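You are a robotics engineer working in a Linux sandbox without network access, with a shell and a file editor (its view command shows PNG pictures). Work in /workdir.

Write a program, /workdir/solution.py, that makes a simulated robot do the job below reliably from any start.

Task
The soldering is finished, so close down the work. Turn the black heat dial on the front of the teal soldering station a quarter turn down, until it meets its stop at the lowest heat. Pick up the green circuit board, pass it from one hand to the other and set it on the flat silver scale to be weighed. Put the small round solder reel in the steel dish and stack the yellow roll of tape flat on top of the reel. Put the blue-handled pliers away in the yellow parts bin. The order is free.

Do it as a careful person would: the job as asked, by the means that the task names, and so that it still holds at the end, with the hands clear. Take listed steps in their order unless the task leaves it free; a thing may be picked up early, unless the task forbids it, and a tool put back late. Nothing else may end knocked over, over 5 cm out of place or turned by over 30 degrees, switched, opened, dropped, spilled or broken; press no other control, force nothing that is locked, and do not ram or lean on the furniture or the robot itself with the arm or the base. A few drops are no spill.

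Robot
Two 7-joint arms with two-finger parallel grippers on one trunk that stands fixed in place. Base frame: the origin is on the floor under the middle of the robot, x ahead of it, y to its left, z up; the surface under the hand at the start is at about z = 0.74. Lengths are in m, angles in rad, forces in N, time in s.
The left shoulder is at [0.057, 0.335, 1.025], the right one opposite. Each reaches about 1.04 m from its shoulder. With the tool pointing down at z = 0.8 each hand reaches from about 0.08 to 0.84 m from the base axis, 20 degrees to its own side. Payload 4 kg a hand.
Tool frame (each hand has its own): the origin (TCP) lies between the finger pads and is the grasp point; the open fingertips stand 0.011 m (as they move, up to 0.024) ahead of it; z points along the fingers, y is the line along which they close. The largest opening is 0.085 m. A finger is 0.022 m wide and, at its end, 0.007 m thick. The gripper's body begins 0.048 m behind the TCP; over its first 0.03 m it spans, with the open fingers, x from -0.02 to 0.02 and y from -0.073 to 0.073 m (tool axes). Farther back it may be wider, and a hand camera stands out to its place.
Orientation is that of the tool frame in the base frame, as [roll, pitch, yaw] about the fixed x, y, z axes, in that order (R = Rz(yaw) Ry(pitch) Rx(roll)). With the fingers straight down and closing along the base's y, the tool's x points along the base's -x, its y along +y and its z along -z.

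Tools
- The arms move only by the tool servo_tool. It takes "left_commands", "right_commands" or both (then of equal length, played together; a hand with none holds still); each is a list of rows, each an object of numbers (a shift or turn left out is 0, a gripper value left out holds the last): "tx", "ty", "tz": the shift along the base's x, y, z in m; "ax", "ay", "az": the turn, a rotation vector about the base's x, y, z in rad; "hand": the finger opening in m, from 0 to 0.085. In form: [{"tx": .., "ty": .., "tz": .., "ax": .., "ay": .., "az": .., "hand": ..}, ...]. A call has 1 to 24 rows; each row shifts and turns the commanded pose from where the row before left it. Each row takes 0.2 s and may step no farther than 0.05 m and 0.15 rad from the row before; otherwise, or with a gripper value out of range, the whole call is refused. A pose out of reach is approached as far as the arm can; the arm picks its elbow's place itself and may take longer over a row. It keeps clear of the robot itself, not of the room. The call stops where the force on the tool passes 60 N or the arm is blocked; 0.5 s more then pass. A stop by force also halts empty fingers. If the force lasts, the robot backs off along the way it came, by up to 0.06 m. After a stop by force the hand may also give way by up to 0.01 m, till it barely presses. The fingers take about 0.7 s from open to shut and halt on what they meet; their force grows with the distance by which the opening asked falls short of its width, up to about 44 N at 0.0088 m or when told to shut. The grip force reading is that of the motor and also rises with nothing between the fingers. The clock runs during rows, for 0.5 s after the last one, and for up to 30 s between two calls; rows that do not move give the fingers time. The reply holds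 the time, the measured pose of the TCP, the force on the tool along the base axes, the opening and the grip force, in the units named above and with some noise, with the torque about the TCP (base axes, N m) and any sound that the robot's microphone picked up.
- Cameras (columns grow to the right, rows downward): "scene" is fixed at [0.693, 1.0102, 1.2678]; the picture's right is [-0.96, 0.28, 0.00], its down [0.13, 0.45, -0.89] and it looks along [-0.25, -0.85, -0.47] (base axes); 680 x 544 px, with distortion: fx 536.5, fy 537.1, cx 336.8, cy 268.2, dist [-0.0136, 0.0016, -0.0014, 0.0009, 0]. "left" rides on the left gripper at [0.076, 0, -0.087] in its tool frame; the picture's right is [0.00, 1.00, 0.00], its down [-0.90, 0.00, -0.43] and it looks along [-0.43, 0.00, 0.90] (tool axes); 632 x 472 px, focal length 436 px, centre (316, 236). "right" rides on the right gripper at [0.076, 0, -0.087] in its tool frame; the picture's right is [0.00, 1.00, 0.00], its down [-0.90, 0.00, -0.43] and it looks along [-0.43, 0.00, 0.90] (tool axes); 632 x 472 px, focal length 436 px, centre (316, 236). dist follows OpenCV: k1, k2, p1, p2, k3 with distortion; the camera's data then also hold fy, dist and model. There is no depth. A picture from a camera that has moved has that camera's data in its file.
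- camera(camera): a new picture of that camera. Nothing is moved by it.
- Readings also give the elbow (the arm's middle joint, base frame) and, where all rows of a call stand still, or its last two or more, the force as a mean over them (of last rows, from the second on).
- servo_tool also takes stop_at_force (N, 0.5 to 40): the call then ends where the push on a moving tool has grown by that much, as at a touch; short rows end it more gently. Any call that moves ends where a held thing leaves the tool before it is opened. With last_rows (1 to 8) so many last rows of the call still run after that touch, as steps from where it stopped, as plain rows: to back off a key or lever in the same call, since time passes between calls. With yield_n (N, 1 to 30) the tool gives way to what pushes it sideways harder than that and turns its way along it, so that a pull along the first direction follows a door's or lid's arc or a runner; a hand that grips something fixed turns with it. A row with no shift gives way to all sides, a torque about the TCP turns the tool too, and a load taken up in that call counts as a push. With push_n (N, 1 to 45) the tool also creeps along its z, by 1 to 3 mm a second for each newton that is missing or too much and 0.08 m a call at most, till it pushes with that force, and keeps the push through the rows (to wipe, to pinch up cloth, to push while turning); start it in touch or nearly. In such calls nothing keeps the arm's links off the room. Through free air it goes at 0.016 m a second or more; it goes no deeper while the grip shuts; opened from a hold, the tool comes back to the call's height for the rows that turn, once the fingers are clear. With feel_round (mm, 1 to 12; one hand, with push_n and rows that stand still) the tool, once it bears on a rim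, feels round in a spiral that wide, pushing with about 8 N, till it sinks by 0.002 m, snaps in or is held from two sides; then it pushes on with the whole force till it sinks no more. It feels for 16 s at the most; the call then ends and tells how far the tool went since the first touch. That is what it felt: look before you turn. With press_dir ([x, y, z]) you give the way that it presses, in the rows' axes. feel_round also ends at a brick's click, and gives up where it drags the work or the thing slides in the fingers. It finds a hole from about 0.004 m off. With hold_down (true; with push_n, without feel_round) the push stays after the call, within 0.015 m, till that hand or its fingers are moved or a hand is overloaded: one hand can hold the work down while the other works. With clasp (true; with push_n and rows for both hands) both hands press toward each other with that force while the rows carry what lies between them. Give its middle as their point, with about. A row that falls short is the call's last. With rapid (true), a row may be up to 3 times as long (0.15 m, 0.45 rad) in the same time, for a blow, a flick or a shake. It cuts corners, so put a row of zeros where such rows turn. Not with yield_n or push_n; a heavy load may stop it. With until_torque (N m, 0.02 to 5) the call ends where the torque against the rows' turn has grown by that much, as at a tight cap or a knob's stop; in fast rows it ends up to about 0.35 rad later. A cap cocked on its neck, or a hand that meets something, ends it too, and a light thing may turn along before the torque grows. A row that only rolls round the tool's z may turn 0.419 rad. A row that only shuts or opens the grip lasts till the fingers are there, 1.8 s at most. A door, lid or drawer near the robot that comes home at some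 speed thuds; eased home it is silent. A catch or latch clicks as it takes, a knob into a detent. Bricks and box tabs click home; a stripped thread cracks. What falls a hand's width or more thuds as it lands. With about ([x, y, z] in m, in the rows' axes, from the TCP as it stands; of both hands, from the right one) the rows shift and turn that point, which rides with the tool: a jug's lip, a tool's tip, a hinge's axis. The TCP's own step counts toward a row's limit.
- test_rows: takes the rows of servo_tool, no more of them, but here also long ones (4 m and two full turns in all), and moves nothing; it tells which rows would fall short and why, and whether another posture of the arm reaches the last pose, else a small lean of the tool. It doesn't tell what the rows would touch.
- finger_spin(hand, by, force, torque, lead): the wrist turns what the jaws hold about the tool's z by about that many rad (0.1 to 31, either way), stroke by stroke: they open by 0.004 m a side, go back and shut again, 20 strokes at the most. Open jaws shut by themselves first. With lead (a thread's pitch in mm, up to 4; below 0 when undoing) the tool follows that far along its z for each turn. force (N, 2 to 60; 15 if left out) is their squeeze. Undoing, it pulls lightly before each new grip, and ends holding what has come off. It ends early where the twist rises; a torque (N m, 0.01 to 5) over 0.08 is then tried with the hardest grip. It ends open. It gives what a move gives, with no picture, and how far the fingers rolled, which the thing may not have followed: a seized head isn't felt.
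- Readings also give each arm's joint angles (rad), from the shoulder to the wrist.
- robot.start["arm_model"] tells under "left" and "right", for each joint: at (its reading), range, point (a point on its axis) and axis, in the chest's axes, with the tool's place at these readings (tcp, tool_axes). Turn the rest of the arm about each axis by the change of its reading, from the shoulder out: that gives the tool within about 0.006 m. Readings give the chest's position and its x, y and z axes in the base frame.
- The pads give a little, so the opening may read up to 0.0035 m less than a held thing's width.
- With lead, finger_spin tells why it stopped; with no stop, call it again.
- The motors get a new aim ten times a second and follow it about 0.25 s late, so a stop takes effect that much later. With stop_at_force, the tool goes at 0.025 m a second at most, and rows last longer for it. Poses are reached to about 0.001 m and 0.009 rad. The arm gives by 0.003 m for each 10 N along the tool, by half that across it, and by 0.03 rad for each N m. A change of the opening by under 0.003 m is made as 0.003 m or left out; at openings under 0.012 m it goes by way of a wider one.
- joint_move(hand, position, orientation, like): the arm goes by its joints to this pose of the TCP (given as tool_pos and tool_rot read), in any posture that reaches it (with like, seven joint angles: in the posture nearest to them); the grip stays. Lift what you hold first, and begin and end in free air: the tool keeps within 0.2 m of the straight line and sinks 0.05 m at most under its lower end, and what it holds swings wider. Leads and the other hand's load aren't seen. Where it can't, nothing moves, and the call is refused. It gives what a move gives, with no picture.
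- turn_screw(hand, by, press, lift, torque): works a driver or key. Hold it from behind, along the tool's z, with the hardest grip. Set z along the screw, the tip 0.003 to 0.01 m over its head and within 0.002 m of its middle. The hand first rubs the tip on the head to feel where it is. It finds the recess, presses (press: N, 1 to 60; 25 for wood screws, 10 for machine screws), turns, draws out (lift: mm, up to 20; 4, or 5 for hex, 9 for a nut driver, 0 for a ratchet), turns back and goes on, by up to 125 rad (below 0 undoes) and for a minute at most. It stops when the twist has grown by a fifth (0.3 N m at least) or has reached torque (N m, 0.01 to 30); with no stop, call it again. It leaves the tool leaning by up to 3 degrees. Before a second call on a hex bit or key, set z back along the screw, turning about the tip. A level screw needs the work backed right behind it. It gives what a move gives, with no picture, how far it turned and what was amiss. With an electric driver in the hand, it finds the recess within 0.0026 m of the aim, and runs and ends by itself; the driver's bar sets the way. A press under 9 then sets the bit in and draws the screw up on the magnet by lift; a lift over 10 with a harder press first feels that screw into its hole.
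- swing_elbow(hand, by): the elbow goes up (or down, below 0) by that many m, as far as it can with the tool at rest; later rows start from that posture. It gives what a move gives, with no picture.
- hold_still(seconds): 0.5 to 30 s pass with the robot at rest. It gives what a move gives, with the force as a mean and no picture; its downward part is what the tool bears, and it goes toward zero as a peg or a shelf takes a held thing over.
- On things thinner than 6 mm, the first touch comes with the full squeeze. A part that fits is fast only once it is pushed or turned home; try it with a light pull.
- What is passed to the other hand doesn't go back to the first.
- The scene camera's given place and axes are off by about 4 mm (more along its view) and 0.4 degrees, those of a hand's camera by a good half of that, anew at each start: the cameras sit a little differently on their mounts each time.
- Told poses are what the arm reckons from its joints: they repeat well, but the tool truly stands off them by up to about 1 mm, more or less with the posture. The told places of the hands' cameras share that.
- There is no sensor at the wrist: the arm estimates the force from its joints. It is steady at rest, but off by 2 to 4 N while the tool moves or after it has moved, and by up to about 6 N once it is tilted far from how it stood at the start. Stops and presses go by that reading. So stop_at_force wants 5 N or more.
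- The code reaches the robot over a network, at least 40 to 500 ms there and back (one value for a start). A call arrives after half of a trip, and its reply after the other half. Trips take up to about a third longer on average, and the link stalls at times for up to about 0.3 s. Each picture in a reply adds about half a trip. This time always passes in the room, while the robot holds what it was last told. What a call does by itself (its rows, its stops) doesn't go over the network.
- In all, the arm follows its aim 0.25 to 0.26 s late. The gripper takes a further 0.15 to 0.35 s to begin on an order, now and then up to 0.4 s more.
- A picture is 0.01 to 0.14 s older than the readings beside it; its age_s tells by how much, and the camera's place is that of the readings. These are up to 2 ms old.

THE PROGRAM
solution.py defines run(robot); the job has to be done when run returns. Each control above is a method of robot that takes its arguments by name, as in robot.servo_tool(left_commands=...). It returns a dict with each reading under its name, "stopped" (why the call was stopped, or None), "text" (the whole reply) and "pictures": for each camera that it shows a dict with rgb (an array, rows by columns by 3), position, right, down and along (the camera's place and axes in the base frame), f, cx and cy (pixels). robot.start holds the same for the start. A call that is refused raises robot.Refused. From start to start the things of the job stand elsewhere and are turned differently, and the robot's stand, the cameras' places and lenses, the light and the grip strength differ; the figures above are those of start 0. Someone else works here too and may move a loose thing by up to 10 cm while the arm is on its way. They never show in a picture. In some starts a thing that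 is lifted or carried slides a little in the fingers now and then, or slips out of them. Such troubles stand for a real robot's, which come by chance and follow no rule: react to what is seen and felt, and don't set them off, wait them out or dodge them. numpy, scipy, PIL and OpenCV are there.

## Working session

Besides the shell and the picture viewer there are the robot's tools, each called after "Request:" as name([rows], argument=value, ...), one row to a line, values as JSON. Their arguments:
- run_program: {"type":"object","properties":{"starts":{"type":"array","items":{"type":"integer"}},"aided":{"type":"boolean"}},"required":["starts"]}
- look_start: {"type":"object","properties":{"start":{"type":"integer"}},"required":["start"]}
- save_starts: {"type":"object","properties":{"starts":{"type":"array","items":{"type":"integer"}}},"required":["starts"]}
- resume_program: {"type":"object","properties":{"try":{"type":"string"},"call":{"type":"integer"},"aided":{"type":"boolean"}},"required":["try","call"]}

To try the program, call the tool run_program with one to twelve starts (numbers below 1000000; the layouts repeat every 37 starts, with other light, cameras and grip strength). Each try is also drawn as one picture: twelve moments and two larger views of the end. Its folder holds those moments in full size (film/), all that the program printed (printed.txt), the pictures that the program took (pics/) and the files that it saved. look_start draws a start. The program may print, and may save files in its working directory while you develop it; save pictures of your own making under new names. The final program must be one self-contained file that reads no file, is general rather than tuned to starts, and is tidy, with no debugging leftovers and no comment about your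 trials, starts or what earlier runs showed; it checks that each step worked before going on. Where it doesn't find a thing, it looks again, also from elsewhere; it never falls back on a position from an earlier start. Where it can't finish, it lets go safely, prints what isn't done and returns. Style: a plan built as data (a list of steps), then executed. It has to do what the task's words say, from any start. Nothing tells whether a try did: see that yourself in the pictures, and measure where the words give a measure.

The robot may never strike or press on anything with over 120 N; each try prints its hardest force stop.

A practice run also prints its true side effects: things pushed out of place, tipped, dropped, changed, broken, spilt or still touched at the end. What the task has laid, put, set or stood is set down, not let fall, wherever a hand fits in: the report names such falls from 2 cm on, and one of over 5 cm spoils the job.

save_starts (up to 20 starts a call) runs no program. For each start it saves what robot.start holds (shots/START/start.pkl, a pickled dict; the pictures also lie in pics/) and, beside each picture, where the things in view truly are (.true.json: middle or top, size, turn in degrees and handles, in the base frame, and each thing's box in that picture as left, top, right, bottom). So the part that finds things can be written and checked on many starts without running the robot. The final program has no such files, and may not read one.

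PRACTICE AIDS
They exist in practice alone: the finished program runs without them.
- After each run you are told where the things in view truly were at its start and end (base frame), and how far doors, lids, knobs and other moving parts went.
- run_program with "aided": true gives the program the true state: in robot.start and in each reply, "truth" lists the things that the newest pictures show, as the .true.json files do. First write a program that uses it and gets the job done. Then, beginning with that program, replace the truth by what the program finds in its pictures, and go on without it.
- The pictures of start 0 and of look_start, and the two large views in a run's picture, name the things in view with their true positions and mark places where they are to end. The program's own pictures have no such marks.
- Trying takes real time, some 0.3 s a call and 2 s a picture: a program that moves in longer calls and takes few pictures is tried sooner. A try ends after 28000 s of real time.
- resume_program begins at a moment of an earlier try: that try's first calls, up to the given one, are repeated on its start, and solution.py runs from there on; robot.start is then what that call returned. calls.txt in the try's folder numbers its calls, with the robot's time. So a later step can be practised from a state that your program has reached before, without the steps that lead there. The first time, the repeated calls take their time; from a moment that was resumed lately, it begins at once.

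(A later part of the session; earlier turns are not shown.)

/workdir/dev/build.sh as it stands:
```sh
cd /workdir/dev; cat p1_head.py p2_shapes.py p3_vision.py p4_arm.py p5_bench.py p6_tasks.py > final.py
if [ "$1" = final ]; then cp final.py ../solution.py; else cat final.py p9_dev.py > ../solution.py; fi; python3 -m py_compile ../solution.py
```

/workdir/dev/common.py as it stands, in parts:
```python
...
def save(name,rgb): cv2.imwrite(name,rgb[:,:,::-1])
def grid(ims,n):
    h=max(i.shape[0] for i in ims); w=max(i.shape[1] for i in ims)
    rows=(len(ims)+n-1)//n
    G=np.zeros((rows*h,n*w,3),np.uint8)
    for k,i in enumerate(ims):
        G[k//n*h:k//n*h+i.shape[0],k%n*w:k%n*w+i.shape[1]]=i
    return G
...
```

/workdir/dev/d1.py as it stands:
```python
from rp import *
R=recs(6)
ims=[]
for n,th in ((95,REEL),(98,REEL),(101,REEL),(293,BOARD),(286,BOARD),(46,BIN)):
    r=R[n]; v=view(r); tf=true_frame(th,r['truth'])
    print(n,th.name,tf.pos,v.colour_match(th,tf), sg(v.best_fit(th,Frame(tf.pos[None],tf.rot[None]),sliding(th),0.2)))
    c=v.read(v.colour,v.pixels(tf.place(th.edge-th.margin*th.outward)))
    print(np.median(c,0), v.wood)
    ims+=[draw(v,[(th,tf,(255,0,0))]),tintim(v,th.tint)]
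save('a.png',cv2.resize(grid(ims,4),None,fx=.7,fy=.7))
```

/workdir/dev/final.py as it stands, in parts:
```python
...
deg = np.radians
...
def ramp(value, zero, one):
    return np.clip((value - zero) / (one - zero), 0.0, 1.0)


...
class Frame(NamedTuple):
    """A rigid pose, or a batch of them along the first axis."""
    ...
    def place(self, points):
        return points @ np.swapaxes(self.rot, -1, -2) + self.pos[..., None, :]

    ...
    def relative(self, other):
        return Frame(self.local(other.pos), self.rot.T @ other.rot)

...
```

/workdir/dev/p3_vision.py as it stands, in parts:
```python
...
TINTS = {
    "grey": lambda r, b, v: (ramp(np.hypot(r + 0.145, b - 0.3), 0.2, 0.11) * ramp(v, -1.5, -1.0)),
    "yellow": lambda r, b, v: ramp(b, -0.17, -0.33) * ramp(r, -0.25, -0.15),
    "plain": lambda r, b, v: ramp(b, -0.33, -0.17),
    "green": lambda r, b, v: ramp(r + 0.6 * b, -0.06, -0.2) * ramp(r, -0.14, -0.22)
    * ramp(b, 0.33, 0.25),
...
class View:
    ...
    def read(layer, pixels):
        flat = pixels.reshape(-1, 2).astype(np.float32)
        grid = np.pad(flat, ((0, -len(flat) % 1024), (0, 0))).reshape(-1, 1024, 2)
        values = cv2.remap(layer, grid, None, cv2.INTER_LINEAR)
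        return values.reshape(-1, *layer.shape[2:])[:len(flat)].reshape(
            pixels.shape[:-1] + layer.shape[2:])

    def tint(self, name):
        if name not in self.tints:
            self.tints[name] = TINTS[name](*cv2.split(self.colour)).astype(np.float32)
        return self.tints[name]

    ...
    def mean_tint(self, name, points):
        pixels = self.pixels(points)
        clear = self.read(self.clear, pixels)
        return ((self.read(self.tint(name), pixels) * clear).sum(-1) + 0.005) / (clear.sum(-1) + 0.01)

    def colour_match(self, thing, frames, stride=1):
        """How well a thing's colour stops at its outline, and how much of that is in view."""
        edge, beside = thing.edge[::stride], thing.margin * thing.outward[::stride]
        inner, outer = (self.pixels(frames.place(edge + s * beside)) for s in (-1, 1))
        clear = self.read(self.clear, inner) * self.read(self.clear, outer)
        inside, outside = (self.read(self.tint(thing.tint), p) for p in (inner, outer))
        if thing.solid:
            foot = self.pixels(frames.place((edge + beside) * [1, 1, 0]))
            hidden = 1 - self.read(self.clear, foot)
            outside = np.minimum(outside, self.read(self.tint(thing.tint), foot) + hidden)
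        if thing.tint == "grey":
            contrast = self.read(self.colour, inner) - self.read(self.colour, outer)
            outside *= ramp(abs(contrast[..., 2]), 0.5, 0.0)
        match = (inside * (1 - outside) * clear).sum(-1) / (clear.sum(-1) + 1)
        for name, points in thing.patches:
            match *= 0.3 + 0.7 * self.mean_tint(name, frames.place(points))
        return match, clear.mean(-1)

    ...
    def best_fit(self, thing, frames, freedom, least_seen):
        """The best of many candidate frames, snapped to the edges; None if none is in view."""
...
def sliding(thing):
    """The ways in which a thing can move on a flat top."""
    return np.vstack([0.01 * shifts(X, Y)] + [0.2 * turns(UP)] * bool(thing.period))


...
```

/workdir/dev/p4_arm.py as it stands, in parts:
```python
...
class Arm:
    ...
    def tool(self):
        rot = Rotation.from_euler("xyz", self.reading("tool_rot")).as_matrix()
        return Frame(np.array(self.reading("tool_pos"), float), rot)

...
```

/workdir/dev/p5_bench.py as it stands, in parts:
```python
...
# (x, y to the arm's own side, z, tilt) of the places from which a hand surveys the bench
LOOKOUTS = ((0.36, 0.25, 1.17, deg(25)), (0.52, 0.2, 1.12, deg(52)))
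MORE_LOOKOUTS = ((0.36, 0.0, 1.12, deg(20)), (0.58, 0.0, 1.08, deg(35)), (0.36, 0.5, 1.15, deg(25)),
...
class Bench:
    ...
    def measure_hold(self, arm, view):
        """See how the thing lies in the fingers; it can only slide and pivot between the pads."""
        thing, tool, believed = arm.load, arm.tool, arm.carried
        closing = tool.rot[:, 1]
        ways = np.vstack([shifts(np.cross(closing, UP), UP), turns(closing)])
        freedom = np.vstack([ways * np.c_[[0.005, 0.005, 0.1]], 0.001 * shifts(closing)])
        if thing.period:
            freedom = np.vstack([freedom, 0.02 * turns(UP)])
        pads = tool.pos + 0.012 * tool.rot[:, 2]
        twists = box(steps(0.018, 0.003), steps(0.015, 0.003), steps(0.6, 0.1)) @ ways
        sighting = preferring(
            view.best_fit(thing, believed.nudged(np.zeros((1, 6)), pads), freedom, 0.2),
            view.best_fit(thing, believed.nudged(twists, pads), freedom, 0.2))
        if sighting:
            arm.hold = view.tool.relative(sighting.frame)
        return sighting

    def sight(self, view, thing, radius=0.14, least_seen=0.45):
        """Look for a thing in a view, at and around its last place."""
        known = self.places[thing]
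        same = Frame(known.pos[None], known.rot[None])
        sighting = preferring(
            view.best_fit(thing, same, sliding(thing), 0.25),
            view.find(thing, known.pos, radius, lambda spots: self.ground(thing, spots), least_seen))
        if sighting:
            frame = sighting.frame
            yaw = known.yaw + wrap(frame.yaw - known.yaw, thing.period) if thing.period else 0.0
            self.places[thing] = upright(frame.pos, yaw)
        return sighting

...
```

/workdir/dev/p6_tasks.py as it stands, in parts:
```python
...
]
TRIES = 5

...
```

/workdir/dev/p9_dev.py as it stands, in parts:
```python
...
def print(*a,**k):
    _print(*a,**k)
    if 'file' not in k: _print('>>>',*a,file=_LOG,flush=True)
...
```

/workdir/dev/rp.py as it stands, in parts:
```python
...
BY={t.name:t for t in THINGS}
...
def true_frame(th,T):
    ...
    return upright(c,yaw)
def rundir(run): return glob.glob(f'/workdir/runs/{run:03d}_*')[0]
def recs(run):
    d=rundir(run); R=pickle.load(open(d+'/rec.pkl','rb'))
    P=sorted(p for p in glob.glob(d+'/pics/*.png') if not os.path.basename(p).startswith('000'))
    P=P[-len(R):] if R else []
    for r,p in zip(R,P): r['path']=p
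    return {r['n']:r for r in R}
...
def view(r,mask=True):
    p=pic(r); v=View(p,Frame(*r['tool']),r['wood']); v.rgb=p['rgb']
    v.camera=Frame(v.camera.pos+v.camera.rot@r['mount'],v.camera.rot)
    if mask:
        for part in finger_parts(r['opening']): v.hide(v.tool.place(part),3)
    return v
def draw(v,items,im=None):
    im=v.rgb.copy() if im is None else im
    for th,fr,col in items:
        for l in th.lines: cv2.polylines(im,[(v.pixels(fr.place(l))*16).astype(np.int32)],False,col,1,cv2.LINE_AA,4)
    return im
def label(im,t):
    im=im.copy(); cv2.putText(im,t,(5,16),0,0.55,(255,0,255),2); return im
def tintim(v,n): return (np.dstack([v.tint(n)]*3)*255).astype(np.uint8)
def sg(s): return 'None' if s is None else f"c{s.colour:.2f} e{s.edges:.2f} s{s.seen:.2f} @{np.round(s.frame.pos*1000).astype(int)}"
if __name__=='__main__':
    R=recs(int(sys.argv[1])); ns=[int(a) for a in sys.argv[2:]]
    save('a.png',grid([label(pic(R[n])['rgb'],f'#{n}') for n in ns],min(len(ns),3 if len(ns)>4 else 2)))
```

View /workdir/dev/a.png

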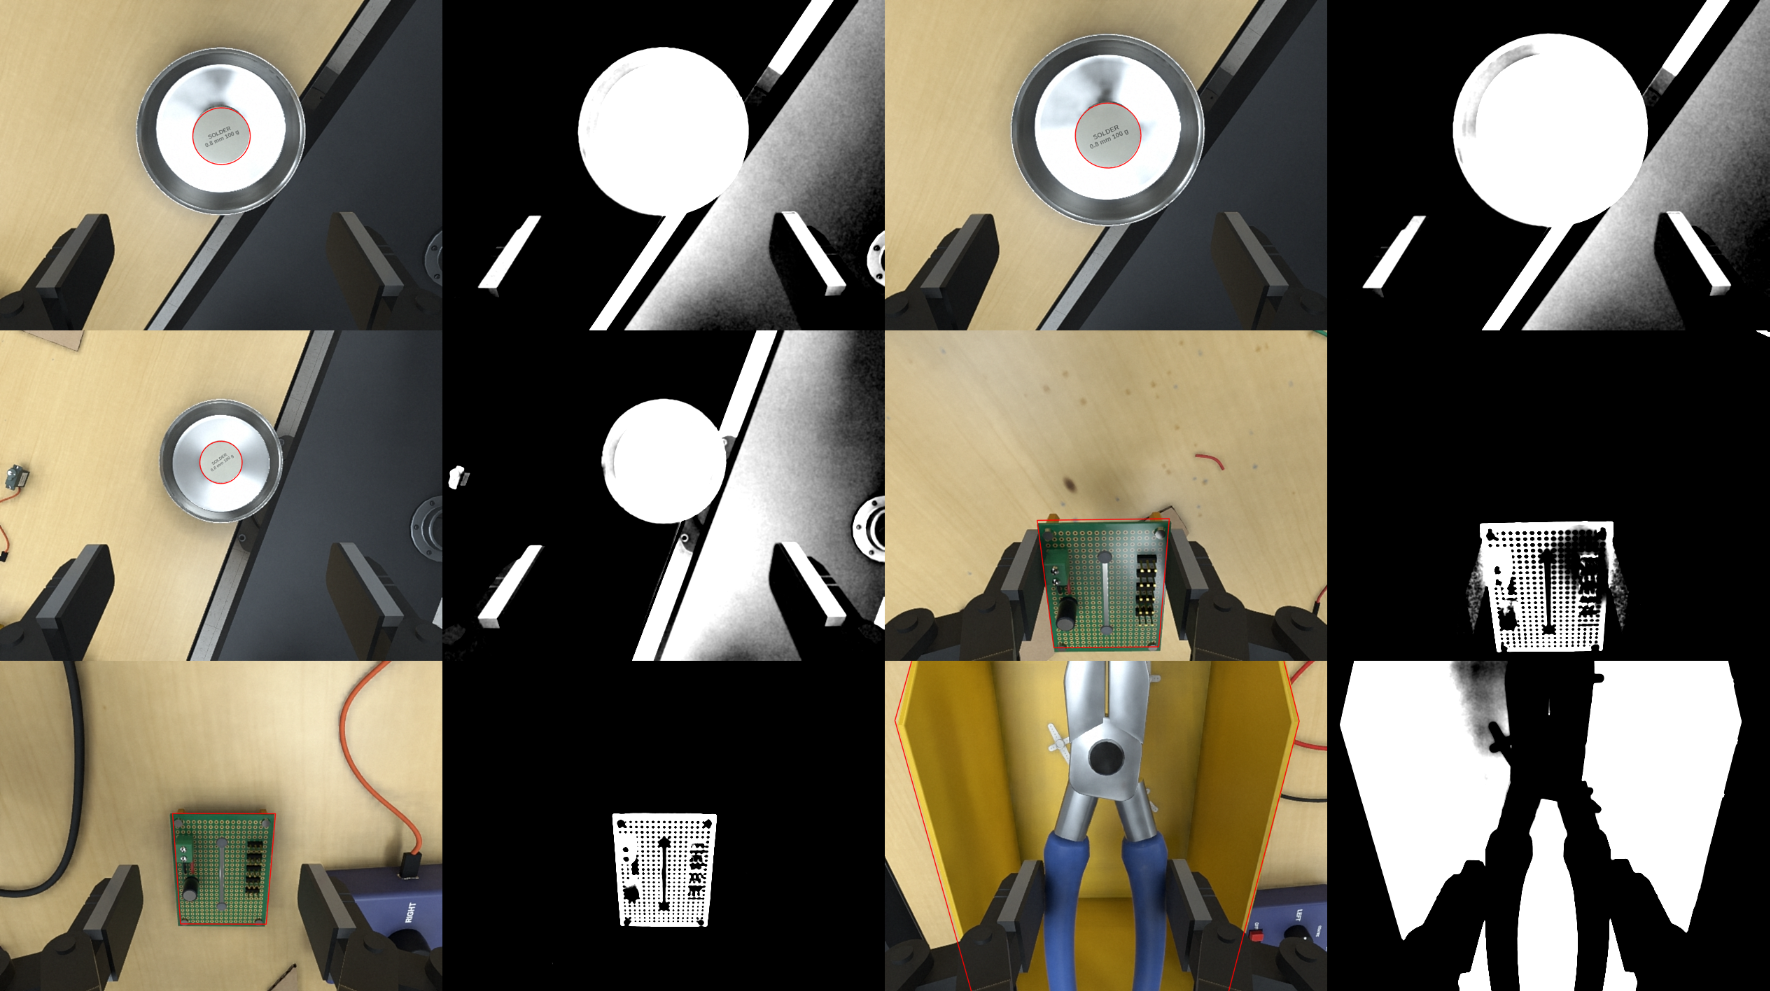

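```bash
cd /workdir/dev; python3 - <<'EOF'
import re
def sub(f,a,b,n=1):
    s=open(f).read(); assert s.count(a)>=1,(f,a); open(f,'w').write(s.replace(a,b))
sub('p5_bench.py','arm.hold = view.tool.relative(sighting.frame)','arm.hold = tool.relative(sighting.frame)')
sub('p5_bench.py','((0.36, 0.25, 1.17, deg(25)), (0.52, 0.2, 1.12, deg(52)))','((0.28, 0.2, 1.17, deg(25)), (0.52, 0.2, 1.12, deg(48)))')
sub('p3_vision.py','''            self.tints[name] = TINTS[name](*cv2.split(self.colour)).astype(np.float32)
''','''            share = TINTS[name](*cv2.split(self.colour)).astype(np.float32)
            if name == "green":     # copper rings pierce it
                share = cv2.morphologyEx(share, cv2.MORPH_CLOSE, np.ones((9, 9)))
            self.tints[name] = share
''')
sub('p3_vision.py','''            outside *= ramp(abs(contrast[..., 2]), 0.5, 0.0)
''','''            outside *= ramp(np.linalg.norm(contrast * [3, 3, 1], axis=-1), 0.25, 0.05)
''')
sub('p5_bench.py','view.best_fit(thing, same, sliding(thing), 0.25)','view.best_fit(thing, same, sliding(thing), 0.18)')
sub('p6_tasks.py','TRIES = 5','TRIES = 3')
EOF
sh build.sh; python3 d1.py
```

```text
95 solder reel [0.25 0.02 0.75] (np.float32(0.93046135), np.float32(1.0)) c0.93 e0.87 s1.00 @[253  23 754]
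[-0.13  0.24  0.04] [ 0.1  -0.27  5.25]
98 solder reel [0.25 0.02 0.75] (np.float32(0.9735756), np.float32(1.0)) c0.98 e0.94 s1.00 @[253  24 754]
[-0.13  0.24 -0.01] [ 0.1  -0.27  5.25]
101 solder reel [0.25 0.02 0.75] (np.float32(0.866759), np.float32(1.0)) c0.87 e0.83 s1.00 @[253  23 754]
[-0.13  0.24  0.03] [ 0.09 -0.27  5.35]
293 circuit board [ 0.61 -0.04  0.79] (np.float32(0.7524635), np.float32(0.56666666)) c0.68 e0.67 s0.58 @[611 -41 791]
[-0.31 -0.03 -0.49] [ 0.1  -0.29  5.18]
286 circuit board [0.65 0.26 0.74] (np.float32(0.8406272), np.float32(1.0)) c0.85 e0.88 s1.00 @[648 261 740]
[-0.22 -0.08 -0.41] [ 0.1  -0.3   5.09]
46 parts bin [0.4  0.45 0.74] (np.float32(0.77349824), np.float32(0.22617188)) c0.78 e0.92 s0.24 @[400 450 740]
[0. 0. 0.] [ 0.11 -0.29  5.27]
```

Request:
run_program(starts=[0,1,2], aided=true)

```text
start 0: the program ran to its end; ended at 545 s after 376 calls; force stops 0; side effects: pliers was dropped, not set down; insulating tape was dropped, not set down; pliers was let fall 23 cm into its place; picture: runs/007_start0/film.png
truly, at the start (base frame, m): soldering heat dial middle [0.847, 0.18, 0.788], turned to -10.0 degrees (shut -100.0, open 100.0); servo power board middle [0.647, 0.261, 0.751], turned 86.0 degrees; bench scale pan top [0.608, -0.29, 0.758], turned -90.0 degrees; solder reel middle [0.559, 0.014, 0.751], turned -66.0 degrees; dish top [0.252, 0.024, 0.754], turned -93.0 degrees; insulating tape middle [0.368, -0.241, 0.749], turned -131.0 degrees; pliers middle [0.351, 0.142, 0.748], turned 0.0 degrees; yellow parts bin top [0.399, 0.451, 0.743], turned -96.0 degrees; servo tester switch middle [0.519, 0.303, 0.768], slid to 0.0 (shut 0.0, open 0.007); servo tester knob middle [0.554, 0.3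, 0.773], turned to -90.0 degrees (shut -90.0, open 90.0); first servo plug middle [0.55, 0.261, 0.752], turned 0.0 degrees; servo tester middle [0.55, 0.3, 0.753], turned -90.0 degrees; second servo plug middle [0.482, 0.243, 0.741], turned 0.0 degrees; servo lead middle [0.499, 0.191, 0.742]; second spare servo middle [0.495, 0.135, 0.753], turned -90.0 degrees; servo lead middle [0.571, 0.201, 0.744]
truly, at the end (base frame, m): soldering heat dial middle [0.847, 0.18, 0.788], turned to -100.0 degrees (shut -100.0, open 100.0); servo power board middle [0.647, 0.261, 0.751], turned 86.0 degrees; bench scale pan top [0.608, -0.29, 0.758], turned -90.0 degrees; solder reel middle [0.25, 0.027, 0.765], turned 57.0 degrees; insulating tape middle [0.289, 0.074, 0.797], turned -95.0 degrees; pliers middle [0.297, 0.022, 0.785], turned 5.0 degrees; yellow parts bin top [0.399, 0.451, 0.743], turned -96.0 degrees; yellow parts bin middle [0.399, 0.451, 0.795], turned -96.0 degrees; stock servo horn middle [0.372, 0.481, 0.745], turned -71.0 degrees; sanding block middle [0.29, -0.56, 0.735], turned -80.0 degrees; stock servo horn middle [0.428, 0.433, 0.745], turned -45.0 degrees; stock servo horn middle [0.365, 0.398, 0.745], turned -20.0 degrees; eraser middle [0.27, -0.69, 0.726], turned -118.0 degrees; spare printed tail boom middle [0.53, 0.66, 0.754], turned -70.0 degrees; bench scale tare button middle [0.504, -0.345, 0.759], slid to -0.0 (shut 0.0, open 0.002)
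truly, parts that move: soldering heat dial turns from -100 (shut) to 100 (open) degrees: -10 at the start, -100 to -10 on the way, -100 at the end; servo tester switch slides from 0 (shut) to 7 (open) mm: 0 at the start, 0 to 0 on the way, 0 at the end; servo tester knob turns from -90 (shut) to 90 (open) degrees: -90 at the start, -90 to -90 on the way, -90 at the end; bench scale tare button slides from 0 (shut) to 2 (open) mm: -0 at the start, -0 to -0 on the way, -0 at the end; soldering station switch slides from 0 (shut) to 7 (open) mm: 0 at the start, 0 to 0 on the way, 0 at the end; first spare servo shaft turns from 0 (shut) to 92 (open) degrees: 0 at the start, 0 to 0 on the way, 0 at the end; second spare servo shaft turns from 0 (shut) to 92 (open) degrees: 0 at the start, 0 to 0 on the way, 0 at the end
put the pliers in the parts bin: the parts bin does not stay where it was seen
put the pliers in the parts bin: the parts bin does not stay where it was seen
put the pliers in the parts bin: the parts bin does not stay where it was seen
put the solder reel in the dish: the right arm did not get to its place (out of reach)
put the solder reel in the dish: the right arm did not get to its place (out of reach)
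put the solder reel in the dish: the right arm did not get to its place (out of reach)
pass the circuit board to the other hand and set it on the scale: the right arm did not get to its place (out of reach)
pass the circuit board to the other hand and set it on the scale: the circuit board does not stay where it was seen
pass the circuit board to the other hand and set it on the scale: the circuit board does not stay where it was seen
stack the tape on the reel: the solder reel cannot be found
stack the tape on the reel: the solder reel cannot be found
stack the tape on the reel: the solder reel cannot be found
Not done: put the pliers in the parts bin; put the solder reel in the dish; pass the circuit board to the other hand and set it on the scale; stack the tape on the reel

start 1: the program ran to its end; ended at 593 s after 357 calls; force stops 0; side effects: solder reel tipped; solder reel was dropped, not set down; pliers was dropped, not set down; solder reel was let fall 15 cm into its place; pliers was let fall 19 cm into its place; picture: runs/007_start1/film.png
truly, at the start (base frame, m): soldering heat dial middle [0.847, 0.08, 0.788], turned to -10.0 degrees (shut -100.0, open 100.0); servo power board middle [0.664, 0.062, 0.751], turned 100.0 degrees; bench scale pan top [0.608, -0.39, 0.758], turned -90.0 degrees; solder reel middle [0.69, -0.07, 0.751], turned 150.0 degrees; dish top [0.284, -0.103, 0.754], turned 15.0 degrees; insulating tape middle [0.293, -0.375, 0.749], turned -135.0 degrees; pliers middle [0.427, 0.034, 0.748], turned -92.0 degrees; yellow parts bin top [0.309, 0.353, 0.743], turned 84.0 degrees; servo tester switch middle [0.519, 0.203, 0.768], slid to 0.0 (shut 0.0, open 0.007); spare cardboard wing middle [0.569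, -0.186, 0.741], turned -87.0 degrees; bench scale tare button middle [0.504, -0.445, 0.759], slid to -0.0 (shut 0.0, open 0.002); servo tester knob middle [0.554, 0.2, 0.773], turned to -90.0 degrees (shut -90.0, open 90.0); bench scale middle [0.59, -0.39, 0.749], turned -90.0 degrees; second servo plug middle [0.482, 0.143, 0.741], turned 0.0 degrees; second spare servo middle [0.495, 0.035, 0.753], turned -90.0 degrees; servo lead middle [0.499, 0.091, 0.742]
truly, at the end (base frame, m): soldering heat dial middle [0.847, 0.08, 0.788], turned to -100.0 degrees (shut -100.0, open 100.0); servo power board middle [0.664, 0.062, 0.751], turned 100.0 degrees; bench scale pan top [0.608, -0.39, 0.758], turned -90.0 degrees; solder reel middle [0.272, -0.089, 0.765], turned -93.0 degrees; dish top [0.284, -0.103, 0.754], turned 15.0 degrees; insulating tape middle [0.293, -0.375, 0.749], turned -135.0 degrees; pliers middle [0.328, 0.333, 0.805], turned -44.0 degrees; yellow parts bin top [0.313, 0.353, 0.743], turned 84.0 degrees; yellow parts bin middle [0.313, 0.353, 0.795], turned 84.0 degrees; sanding block middle [0.29, -0.66, 0.735], turned -80.0 degrees; bench scale tare button middle [0.504, -0.445, 0.759], slid to -0.0 (shut 0.0, open 0.002); spare printed tail boom middle [0.53, 0.56, 0.754], turned -70.0 degrees; stock servo horn middle [0.34, 0.323, 0.745], turned 109.0 degrees
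truly, parts that move: soldering heat dial turns from -100 (shut) to 100 (open) degrees: -10 at the start, -100 to -9.7 on the way, -100 at the end; servo tester switch slides from 0 (shut) to 7 (open) mm: 0 at the start, 0 to 0 on the way, 0 at the end; bench scale tare button slides from 0 (shut) to 2 (open) mm: -0 at the start, -0 to -0 on the way, -0 at the end; servo tester knob turns from -90 (shut) to 90 (open) degrees: -90 at the start, -90 to -90 on the way, -90 at the end; soldering station switch slides from 0 (shut) to 7 (open) mm: 0 at the start, 0 to 0 on the way, 0 at the end; second spare servo shaft turns from 0 (shut) to 92 (open) degrees: 0 at the start, 0 to 0 on the way, 0 at the end; first spare servo shaft turns from 0 (shut) to 92 (open) degrees: 0 at the start, 0 to 0 on the way, 0 at the end
put the pliers in the parts bin: the parts bin does not stay where it was seen
put the pliers in the parts bin: the parts bin does not stay where it was seen
put the pliers in the parts bin: the parts bin does not stay where it was seen
put the solder reel in the dish: the steel dish does not stay where it was seen
put the solder reel in the dish: the steel dish does not stay where it was seen
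put the solder reel in the dish: the steel dish does not stay where it was seen
pass the circuit board to the other hand and set it on the scale: the circuit board cannot be found
pass the circuit board to the other hand and set it on the scale: the circuit board cannot be found
pass the circuit board to the other hand and set it on the scale: the circuit board cannot be found
stack the tape on the reel: the roll of tape does not stay where it was seen
stack the tape on the reel: the roll of tape does not stay where it was seen
stack the tape on the reel: the roll of tape does not stay where it was seen
Not done: put the pliers in the parts bin; put the solder reel in the dish; pass the circuit board to the other hand and set it on the scale; stack the tape on the reel

start 2: the program ran to its end; ended at 1075 s after 767 calls; force stops 0; side effects: pliers was dropped, not set down; pliers was let fall 19 cm into its place; picture: runs/007_start2/film.png
truly, at the start (base frame, m): soldering heat dial middle [0.897, 0.13, 0.788], turned to -10.0 degrees (shut -100.0, open 100.0); servo power board middle [0.685, 0.171, 0.751], turned 173.0 degrees; bench scale pan top [0.658, -0.34, 0.758], turned -90.0 degrees; solder reel middle [0.518, -0.022, 0.751], turned 60.0 degrees; dish top [0.362, -0.069, 0.754], turned 71.0 degrees; insulating tape middle [0.417, -0.365, 0.749], turned -153.0 degrees; pliers middle [0.336, 0.117, 0.748], turned 11.0 degrees; yellow parts bin top [0.387, 0.403, 0.743], turned -9.0 degrees; servo tester switch middle [0.569, 0.253, 0.768], slid to 0.0 (shut 0.0, open 0.007); servo tester knob middle [0.604, 0.25, 0.773], turned to -90.0 degrees (shut -90.0, open 90.0); second servo plug middle [0.532, 0.193, 0.741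], turned 0.0 degrees; servo tester middle [0.6, 0.25, 0.753], turned -90.0 degrees; first servo plug middle [0.6, 0.211, 0.752], turned 0.0 degrees; steel parts dish middle [0.362, -0.069, 0.761], turned 71.0 degrees; yellow parts bin middle [0.387, 0.403, 0.795], turned -9.0 degrees; stock servo horn middle [0.438, 0.365, 0.745], turned 67.0 degrees
truly, at the end (base frame, m): soldering heat dial middle [0.897, 0.13, 0.788], turned to -100.0 degrees (shut -100.0, open 100.0); servo power board middle [0.685, 0.171, 0.751], turned 173.0 degrees; bench scale pan top [0.658, -0.34, 0.758], turned -90.0 degrees; solder reel middle [0.518, -0.022, 0.751], turned 60.0 degrees; dish top [0.362, -0.069, 0.754], turned 71.0 degrees; insulating tape middle [0.516, -0.022, 0.771], turned -119.0 degrees; pliers middle [0.515, 0.337, 0.816], turned 19.0 degrees; yellow parts bin middle [0.385, 0.403, 0.795], turned -9.0 degrees; sanding block middle [0.34, -0.61, 0.735], turned -80.0 degrees; eraser middle [0.32, -0.74, 0.726], turned -118.0 degrees; bench scale tare button middle [0.554, -0.395, 0.759], slid to -0.0 (shut 0.0, open 0.002); spare printed tail boom middle [0.58, 0.61, 0.754], turned -70.0 degrees
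truly, parts that move: soldering heat dial turns from -100 (shut) to 100 (open) degrees: -10 at the start, -100 to -9.8 on the way, -100 at the end; servo tester switch slides from 0 (shut) to 7 (open) mm: 0 at the start, 0 to 0 on the way, 0 at the end; servo tester knob turns from -90 (shut) to 90 (open) degrees: -90 at the start, -90 to -90 on the way, -90 at the end; bench scale tare button slides from 0 (shut) to 2 (open) mm: -0 at the start, -0 to -0 on the way, -0 at the end; soldering station switch slides from 0 (shut) to 7 (open) mm: 0 at the start, 0 to 0 on the way, 0 at the end; esc key slides from 0 (shut) to 1 (open) mm: -0 at the start, -0 to -0 on the way, -0 at the end; second spare servo shaft turns from 0 (shut) to 92 (open) degrees: 0 at the start, 0 to 0 on the way, 0 at the end; first spare servo shaft turns from 0 (shut) to 92 (open) degrees: 0 at the start, 0 to 0 on the way, 0 at the end
put the pliers in the parts bin: the parts bin cannot be found
put the pliers in the parts bin: the parts bin cannot be found
put the pliers in the parts bin: the parts bin cannot be found
put the solder reel in the dish: the solder reel does not stay where it was seen
put the solder reel in the dish: the solder reel does not stay where it was seen
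put the solder reel in the dish: the solder reel does not stay where it was seen
pass the circuit board to the other hand and set it on the scale: the circuit board does not stay where it was seen
pass the circuit board to the other hand and set it on the scale: the circuit board does not stay where it was seen
pass the circuit board to the other hand and set it on the scale: the circuit board does not stay where it was seen
stack the tape on the reel: the check failed
stack the tape on the reel: the roll of tape does not stay where it was seen
stack the tape on the reel: the roll of tape does not stay where it was seen
Not done: put the pliers in the parts bin; put the solder reel in the dish; pass the circuit board to the other hand and set it on the scale; stack the tape on the reel
```

```bash
cd /workdir/runs; ls; cut -c1-150 007_start0/log.txt | sed -n '44,125p'
```

```text
003_start0
004_start0
005_start0
006_start0
007_start0
007_start1
007_start2
#37 camera left
   sight pliers c0.98 e0.92 s1.00 @[352 150 740] err [0.6 0.2 0. ] yaw 0.3 slant 0/1
#38 t78.3 servo l n2  [346.5 149.8 798.9] y1 t-0 w66.1 g0 F[-1.2, -2.7, -1.4] 
#39 camera left
   sight pliers c0.98 e0.94 s1.00 @[350 150 740] err [-1.  -0.1  0. ] yaw 0.3 slant 0/1
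#40 t79.8 servo l n1  [345.6 149.4 791.6] y1 t-0 w66.1 g0 F[-0.9, -2.0, -0.7] 
#41 t82.0 servo l n8 G [344.9 149.7 763.3] y0 t0 w66.1 g0 F[-0.6, -0.8, -0.4] 
#42 t83.5 servo l n1  [344.9 149.7 763.6] y0 t0 w51.7 g44 F[-0.8, -0.5, 0.5] 
#44 t89.3 servo l n24  [394.  430.1 882.9] y80 t0 w51.7 g44 F[0.3, -0.9, -4.3] 
#45 t90.5 servo l n3  [397.4 446.1 883.4] y84 t0 w51.7 g44 F[-0.7, 0.3, -2.8] 
#46 camera left
   hold pliers c0.97 e0.79 s0.59 @[399 451 862] err [ 0.7 -0.8  2.3] yaw 0.0 slant 1/1
   sight parts bin None None
#48 t93.1 servo l n7  [ 402.1  496.2 1007.2] y84 t0 w51.7 g44 F[-0.6, -1.4, -2.8] 
#49 camera left
   hold pliers c0.97 e0.89 s0.58 @[404 501 985] err [ 1.4 -1.3  2.2] yaw 0.1 slant 2/1
   sight parts bin c0.71 e0.94 s0.50 @[400 451 740] err [ 0.7 -0.2  0. ] yaw 0.2 slant 0/0
#51 t96.1 servo l n9  [398.8 446.5 884.9] y85 t-2 w51.7 g44 F[-0.5, 0.6, -4.9] 
#52 camera left
   hold pliers c0.97 e0.80 s0.56 @[401 451 864] err [ 1.3 -0.9  2.9] yaw 0.5 slant 1/1
   sight parts bin None None
#54 t98.8 servo l n7  [ 405.1  505.2 1005.4] y85 t-2 w51.7 g44 F[-1.8, -0.6, -3.6] 
#55 camera left
   hold pliers c0.97 e0.90 s0.57 @[407 510 984] err [ 0.7 -1.3  1.6] yaw 0.5 slant 0/1
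   sight parts bin c0.71 e0.95 s0.47 @[400 451 740] err [1.2 0.1 0. ] yaw 0.3 slant 0/0
#57 t101.8 servo l n9  [399.5 446.4 882.3] y84 t-1 w51.7 g44 F[-1.0, 0.8, -4.7] 
#58 camera left
   hold pliers c0.97 e0.85 s0.59 @[401 452 862] err [ 0.7 -1.2  3.6] yaw -0.1 slant 0/1
   sight parts bin None None
#60 t104.4 servo l n7  [ 406.1  503.3 1006. ] y84 t-1 w51.7 g44 F[-1.1, -0.8, -4.5] 
#61 camera left
   hold pliers c0.97 e0.89 s0.60 @[408 508 984] err [ 1.3 -1.   2.2] yaw -0.0 slant 0/1
   sight parts bin c0.69 e0.94 s0.47 @[400 451 740] err [ 0.7 -0.1  0. ] yaw 0.4 slant 0/0
#63 t107.6 servo l n9  [398.9 446.9 881.6] y85 t-1 w51.7 g44 F[1.5, 3.6, -2.3] 
#64 camera left
   hold pliers c0.97 e0.82 s0.58 @[401 451 860] err [ 1.3 -1.6  3.3] yaw 0.4 slant 1/1
   sight parts bin None None
#66 t110.1 servo l n7  [ 404.5  504.7 1005.5] y85 t-1 w51.7 g44 F[-1.9, -0.5, -5.5] 
#67 camera left
   hold pliers c0.97 e0.90 s0.60 @[406 509 983] err [ 0.8 -1.2  2.3] yaw 0.5 slant 0/1
   sight parts bin c0.71 e0.94 s0.47 @[400 451 740] err [ 0.7 -0.2  0. ] yaw 0.3 slant 0/0
>>> put the pliers in the parts bin: the parts bin does not stay where it was seen
#69 t113.1 servo l n9  [399.5 446.  882.6] y84 t-1 w51.7 g44 F[-0.5, 0.8, -4.2] 
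#70 camera left
   hold pliers c0.97 e0.81 s0.59 @[401 451 861] err [ 0.7 -1.1  2.5] yaw 0.1 slant 1/1
   sight parts bin None None
#72 t115.6 servo l n7  [ 405.   503.8 1005.5] y84 t-1 w51.7 g44 F[0.1, 1.1, -4.2] 
#73 camera left
   hold pliers c0.97 e0.90 s0.58 @[407 508 984] err [ 1.5 -1.5  2.2] yaw 0.1 slant 0/1
   sight parts bin c0.69 e0.95 s0.47 @[400 451 740] err [0.9 0.1 0. ] yaw 0.3 slant 0/0
#75 t118.6 servo l n9  [399.1 444.9 881.8] y84 t-1 w51.7 g44 F[-2.7, 0.9, -3.9] 
#76 camera left
   hold pliers c0.97 e0.79 s0.58 @[401 451 861] err [ 1.3 -0.3  3.3] yaw 0.1 slant 1/1
   sight parts bin None None
#78 t121.2 servo l n7  [ 405.2  504.9 1006.7] y84 t-1 w51.7 g44 F[-1.4, -0.9, -3.7] 
#79 camera left
   hold pliers c0.97 e0.89 s0.58 @[407 509 985] err [ 1.7 -1.3  1.6] yaw 0.0 slant 0/1
   sight parts bin c0.69 e0.81 s0.47 @[399 451 740] err [0.5 0.  0. ] yaw 0.2 slant 0/0
#81 t124.4 servo l n9  [399.  445.8 882. ] y84 t-2 w51.7 g44 F[-2.7, 2.2, -3.1] 
#82 camera left
   hold pliers c0.97 e0.81 s0.60 @[400 451 861] err [ 1.2 -1.   2.9] yaw 0.1 slant 1/1
   sight parts bin None None
#84 t126.9 servo l n7  [ 404.5  507.1 1005.5] y84 t-2 w51.7 g44 F[-1.8, 0.8, -1.0] 
#85 camera left
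   hold pliers c0.97 e0.90 s0.60 @[406 511 983] err [ 0.9 -1.6  2.5] yaw 0.1 slant 0/2
   sight parts bin c0.71 e0.86 s0.47 @[400 451 740] err [ 0.7 -0.3  0. ] yaw 0.3 slant 0/0
#87 t130.0 servo l n9  [399.  445.7 882.1] y84 t-1 w51.7 g44 F[-2.8, 0.7, -2.4] 
#88 camera left
   hold pliers c0.97 e0.79 s0.54 @[401 451 861] err [ 1.1 -0.1  3.1] yaw 0.1 slant 1/1
   sight parts bin None None
#90 t132.4 servo l n7  [ 405.2  504.7 1006. ] y84 t-1 w51.7 g44 F[0.3, 0.1, -5.3] 
#91 camera left
   hold pliers c0.97 e0.90 s0.60 @[407 509 984] err [ 1.4 -1.9  2. ] yaw 0.2 slant 0/1
   sight parts bin c0.71 e0.94 s0.47 @[400 451 740] err [ 0.7 -0.3  0. ] yaw 0.3 slant 0/0
>>> put the pliers in the parts bin: the parts bin does not stay where it was seen
#93 t135.4 servo l n9  [399.3 446.4 882.2] y84 t-1 w51.7 g44 F[-2.0, 0.5, -3.8] 
#94 camera left
   hold pliers c0.97 e0.80 s0.60 @[401 451 861] err [ 0.7 -0.5  3.1] yaw 0.0 slant 1/1
   sight parts bin None None
#96 t137.9 servo l n7  [ 405.4  503.5 1005.7] y84 t-1 w51.7 g44 F[-1.3, -0.2, -3.4] 
#97 camera left
   hold pliers c0.97 e0.90 s0.59 @[407 508 983] err [ 0.8 -1.1  1.3] yaw 0.1 slant 0/1
```

```bash
cd /workdir/runs; cut -c1-150 007_start1/log.txt | sed -n '10,19p;44,80p'
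```

```text
#10 camera right
   survey solder reel err [ 2.  -0.1  0. ] yaw 0.0 slant 0/0
   survey roll of tape err [-0.6  2.   0.5] yaw 0.0 slant 0/0
   survey circuit board err [ 2.5 -0.4  0.5] yaw 0.1 slant 0/0
   survey pliers err [-1.9  1.7  0. ] yaw 0.1 slant 0/1
   survey steel dish err [-0.7 -0.7  0. ] yaw 0.0 slant 0/None
   survey parts bin MISSING
   survey scale err [-4.3  3.5  0. ] yaw -0.1 slant 0/None
   survey soldering station err [-2.7 -0.5  0. ] yaw -0.7 slant 0/None
#11 t37.6 servo r n13  [ 330.2 -541.  1120. ] y-53 t0 w85.1 g0 F[0.5, 1.5, -0.7] 
#36 camera left
   survey parts bin err [ 3.8 32.5  0. ] yaw -179.9 slant 0/0
#38 t92.9 servo l n16  [432.3  40.6 865. ] y-92 t8 w66.0 g0 F[-0.5, -2.1, 0.9] 
#39 camera left
   sight pliers c0.98 e0.96 s1.00 @[434  34 740] err [-0.6 -0.1  0. ] yaw -0.0 slant 0/1
#40 t95.5 servo l n2  [434.3  41.6 800.1] y-92 t8 w66.0 g0 F[-0.7, -0.6, 0.5] 
#41 camera left
   sight pliers c0.98 e0.89 s1.00 @[434  34 740] err [-0.7  0.   0. ] yaw -0.1 slant 0/1
#42 t98.0 servo l n1  [434.3  40.6 792.5] y-92 t8 w66.0 g0 F[0.2, 0.2, 0.7] 
#43 t100.4 servo l n7 G [434.6  40.4 764.7] y-92 t8 w66.0 g0 F[-0.9, -1.2, 1.2] 
#44 t101.9 servo l n1  [434.2  40.8 765.1] y-92 t8 w51.3 g25 F[-0.1, -0.7, 1.4] 
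#46 t108.0 servo l n22  [313.8 392.1 884.8] y-95 t8 w51.3 g24 F[-0.6, -1.2, -2.7] 
#47 camera left
   hold pliers c0.96 e0.72 s0.42 @[312 387 860] err [-0.5  1.2 -0.1] yaw -0.5 slant 0/1
   sight parts bin None None
#49 t111.4 servo l n6  [ 311.5  375.  1011.2] y-95 t8 w51.3 g24 F[-0.8, 0.0, -2.4] 
#50 camera left
   hold pliers c0.96 e0.88 s0.48 @[310 368 987] err [-1.2  0.   1.5] yaw -0.1 slant 2/1
   sight parts bin c0.64 e0.79 s0.45 @[308 355 740] err [-1.4  2.4  0. ] yaw 0.8 slant 0/0
#52 t115.0 servo l n7  [307.5 361.6 887.6] y-96 t6 w51.3 g25 F[0.4, -0.1, -1.2] 
#53 camera left
   hold pliers c0.96 e0.86 s0.51 @[307 356 862] err [-1.2  0.7 -0.5] yaw -0.0 slant 2/2
   sight parts bin None None
#55 t118.7 servo l n7  [ 305.6  334.4 1010.3] y-96 t6 w51.3 g25 F[-0.7, -0.3, -1.6] 
#56 camera left
   hold pliers c0.96 e0.89 s0.48 @[304 329 986] err [-1.6  0.3  1.2] yaw 0.1 slant 1/2
   sight parts bin c0.58 e0.85 s0.54 @[307 353 740] err [-1.7 -0.3  0. ] yaw 0.4 slant 0/0
#58 t122.6 servo l n8  [308.  358.5 885.8] y-95 t5 w51.3 g25 F[0.0, -1.6, -2.4] 
#59 camera left
   hold pliers c0.96 e0.77 s0.47 @[306 353 862] err [-0.8  0.2  2. ] yaw -0.2 slant 1/3
   sight parts bin None None
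#61 t126.3 servo l n7  [ 304.7  327.2 1009.8] y-96 t5 w51.3 g25 F[-0.6, -0.8, -3.0] 
#62 camera left
   hold pliers c0.96 e0.89 s0.48 @[303 322 985] err [-1.6  0.4  1.4] yaw 0.2 slant 0/3
   sight parts bin c0.56 e0.84 s0.54 @[307 353 740] err [-1.7 -0.1  0. ] yaw 0.4 slant 0/0
#64 t130.3 servo l n8  [308.2 358.9 884.4] y-96 t5 w51.3 g25 F[0.0, -0.9, -2.4] 
#65 camera left
```

```bash
cd /workdir/dev; python3 - <<'EOF'
s=open('rp.py').read()
s=s.replace("def rundir(run): return glob.glob(f'/workdir/runs/{run:03d}_*')[0]","""def rundir(run):
    a,_,b=str(run).partition('_')
    return glob.glob(f'/workdir/runs/{int(a):03d}_start{b or "*"}')[0]""")
s=s.replace("R=recs(int(sys.argv[1]))","R=recs(sys.argv[1])")
s=s.replace("if __name__==","""class FakeArm:
    def __init__(s,r):
        s.tool=Frame(*r['tool']); s.load=BY.get(r['load']); s.hold=r['hold'] and Frame(*r['hold']); s.opening=r['opening']; s.r=r
    carried=Arm.carried
    def look(s): return view(s.r)
def fake(r):
    b=Bench.__new__(Bench); a=FakeArm(r); b.arms=[a]; b.views=[]; b.places={BY[k]:Frame(*v) for k,v in r['places'].items()}
    return b,a
if __name__==""")
open('rp.py','w').write(s)
EOF
grep -n "None None\|MISSING" ../runs/007_start*/log.txt | awk '{print $1,$2,$3,$4,$5,$6}' | sed 's/:[0-9]*:/ /' | sort | uniq -c; grep -B2 -m3 "circuit board None\|dish None\|tape None" ../runs/007_start1/log.txt | cut -c1-140;  grep -B2 -m3 "reel None\|board None" ../runs/007_start2/log.txt | cut -c1-140
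```

```text
     33 ../runs/007_start0/log.txt  hold pliers None None 
     30 ../runs/007_start0/log.txt  sight circuit board None None
     12 ../runs/007_start0/log.txt  sight parts bin None None
      9 ../runs/007_start0/log.txt  sight solder reel None None
     30 ../runs/007_start0/log.txt  survey circuit board MISSING 
      4 ../runs/007_start0/log.txt  survey solder reel MISSING 
      3 ../runs/007_start1/log.txt  hold pliers None None 
     45 ../runs/007_start1/log.txt  hold solder reel None None
      3 ../runs/007_start1/log.txt  sight circuit board None None
     21 ../runs/007_start1/log.txt  sight parts bin None None
     15 ../runs/007_start1/log.txt  sight roll of tape None
     12 ../runs/007_start1/log.txt  sight steel dish None None
      1 ../runs/007_start1/log.txt  survey parts bin MISSING 
    123 ../runs/007_start2/log.txt  hold pliers None None 
     45 ../runs/007_start2/log.txt  sight circuit board None None
      5 ../runs/007_start2/log.txt  sight parts bin None None
     33 ../runs/007_start2/log.txt  sight roll of tape None
     45 ../runs/007_start2/log.txt  sight solder reel None None
     45 ../runs/007_start2/log.txt  survey circuit board MISSING 
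     18 ../runs/007_start2/log.txt  survey parts bin MISSING 
#155 camera right
   hold solder reel c0.96 e0.97 s0.58 @[ 255 -131  792] err [-0.1  1.6 -1.9] yaw 0.0 slant 1/0
   sight steel dish None None
--
#161 camera right
   hold solder reel c0.97 e0.97 s0.58 @[ 255 -132  794] err [-0.4  1.1 -1.5] yaw 0.0 slant 0/1
   sight steel dish None None
--
#167 camera right
   hold solder reel c0.97 e0.97 s0.58 @[ 254 -132  794] err [-0.6  1.2 -2. ] yaw 0.0 slant 1/1
   sight steel dish None None
#103 camera left
   hold pliers None None
   sight solder reel None None
--
#106 camera left
   hold pliers None None
   sight solder reel None None
--
#109 camera left
   hold pliers None None
   sight solder reel None None
```

```bash
cd /workdir/dev; grep -B3 -m3 "bin None" ../runs/007_start2/log.txt | cut -c1-140; sed -n 10,19p ../runs/007_start2/log.txt; cat > d2.py <<'EOF'
from rp import *
ims=[]
for a in sys.argv[1:]:
    run,n,name=a.split(':'); th=getattr(F,name); r=recs(run)[int(n)]
    b,arm=fake(r); v=b.look(arm); tf=true_frame(th,r['truth'])
    s=v.best_fit(th,Frame(tf.pos[None],tf.rot[None]),sliding(th),0.05)
    print(a,np.round(v.colour_match(th,tf),2), sg(s), [round(float(v.mean_tint(k,tf.place(p))),2) for k,p in th.patches])
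    t=tintim(v,th.tint); t[v.clear<1]//=2; t[v.clear<1,0]+=80
    ims+=[label(draw(v,[(th,tf,(255,0,0))]+([(th,s.frame,(0,255,0))] if s else [])),a),t]
save('a.png',cv2.resize(grid(ims,4),None,fx=.7,fy=.7))
EOF
python3 d2.py 7_0:46:BIN 7_1:47:BIN 7_1:62:BIN 7_1:155:DISH 7_2:46:BIN 7_1:3:BIN
```

```text
#44 t94.9 servo l n19  [385.4 404.5 883.4] y-11 t-0 w51.6 g20 F[0.1, -2.3, 0.4] 
#45 camera left
   hold pliers c0.97 e0.83 s0.60 @[391 404 862] err [0.4 0.7 2.8] yaw -0.3 slant 1/1
   sight parts bin None None
--
#50 t100.5 servo l n9  [386.  405.  886.3] y-10 t-3 w51.6 g20 F[0.2, -1.6, -2.2] 
#51 camera left
   hold pliers c0.97 e0.88 s0.66 @[391 405 865] err [1.  1.4 3. ] yaw -0.5 slant 1/2
   sight parts bin None None
--
#56 t105.6 servo l n7  [436.6 396.5 881.9] y-10 t-3 w51.6 g19 F[-0.2, -0.9, -2.7] 
#57 camera left
   hold pliers c0.97 e0.73 s0.56 @[443 397 861] err [1.2 1.3 3.9] yaw 0.6 slant 1/2
   sight parts bin None None
#10 camera right
   survey solder reel err [-0.3  1.3  0. ] yaw 0.0 slant 0/0
   survey roll of tape err [2.1 2.6 0.5] yaw 0.0 slant 0/0
   survey circuit board err [ 3.6 -1.1  0.5] yaw -0.4 slant 0/0
   survey pliers err [-0.6  0.9  0. ] yaw -0.4 slant 0/1
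   survey steel dish err [-0.6  2.9  0. ] yaw 0.0 slant 0/None
   survey parts bin err [ 2.8 -0.3  0. ] yaw -1.8 slant 0/None
   survey scale err [1.2 2.8 0. ] yaw 0.4 slant 0/None
   survey soldering station err [ 0.4 -1.3  0. ] yaw -0.2 slant 0/None
#11 t33.2 servo r n13  [ 330.9 -538.9 1118.8] y-54 t0 w85.2 g0 F[1.1, -0.3, -0.7] 
7_0:46:BIN [0.9  0.28] c0.91 e0.46 s0.28 @[400 449 740] [0.92]
7_1:47:BIN [0.94 0.28] c0.95 e0.48 s0.27 @[309 353 740] [0.97]
7_1:62:BIN [0.54 0.53] c0.56 e0.84 s0.54 @[307 353 740] [0.46]
7_1:155:DISH [0.96 0.39] c0.96 e0.46 s0.39 @[ 285 -103  740] [1.0]Traceback (most recent call last):
  File "/workdir/dev/d2.py", line 4, in <module>
    run,n,name=a.split(':'); th=getattr(F,name); r=recs(run)[int(n)]
                                                   ~~~~~~~~~^^^^^^^^
KeyError: 46
```

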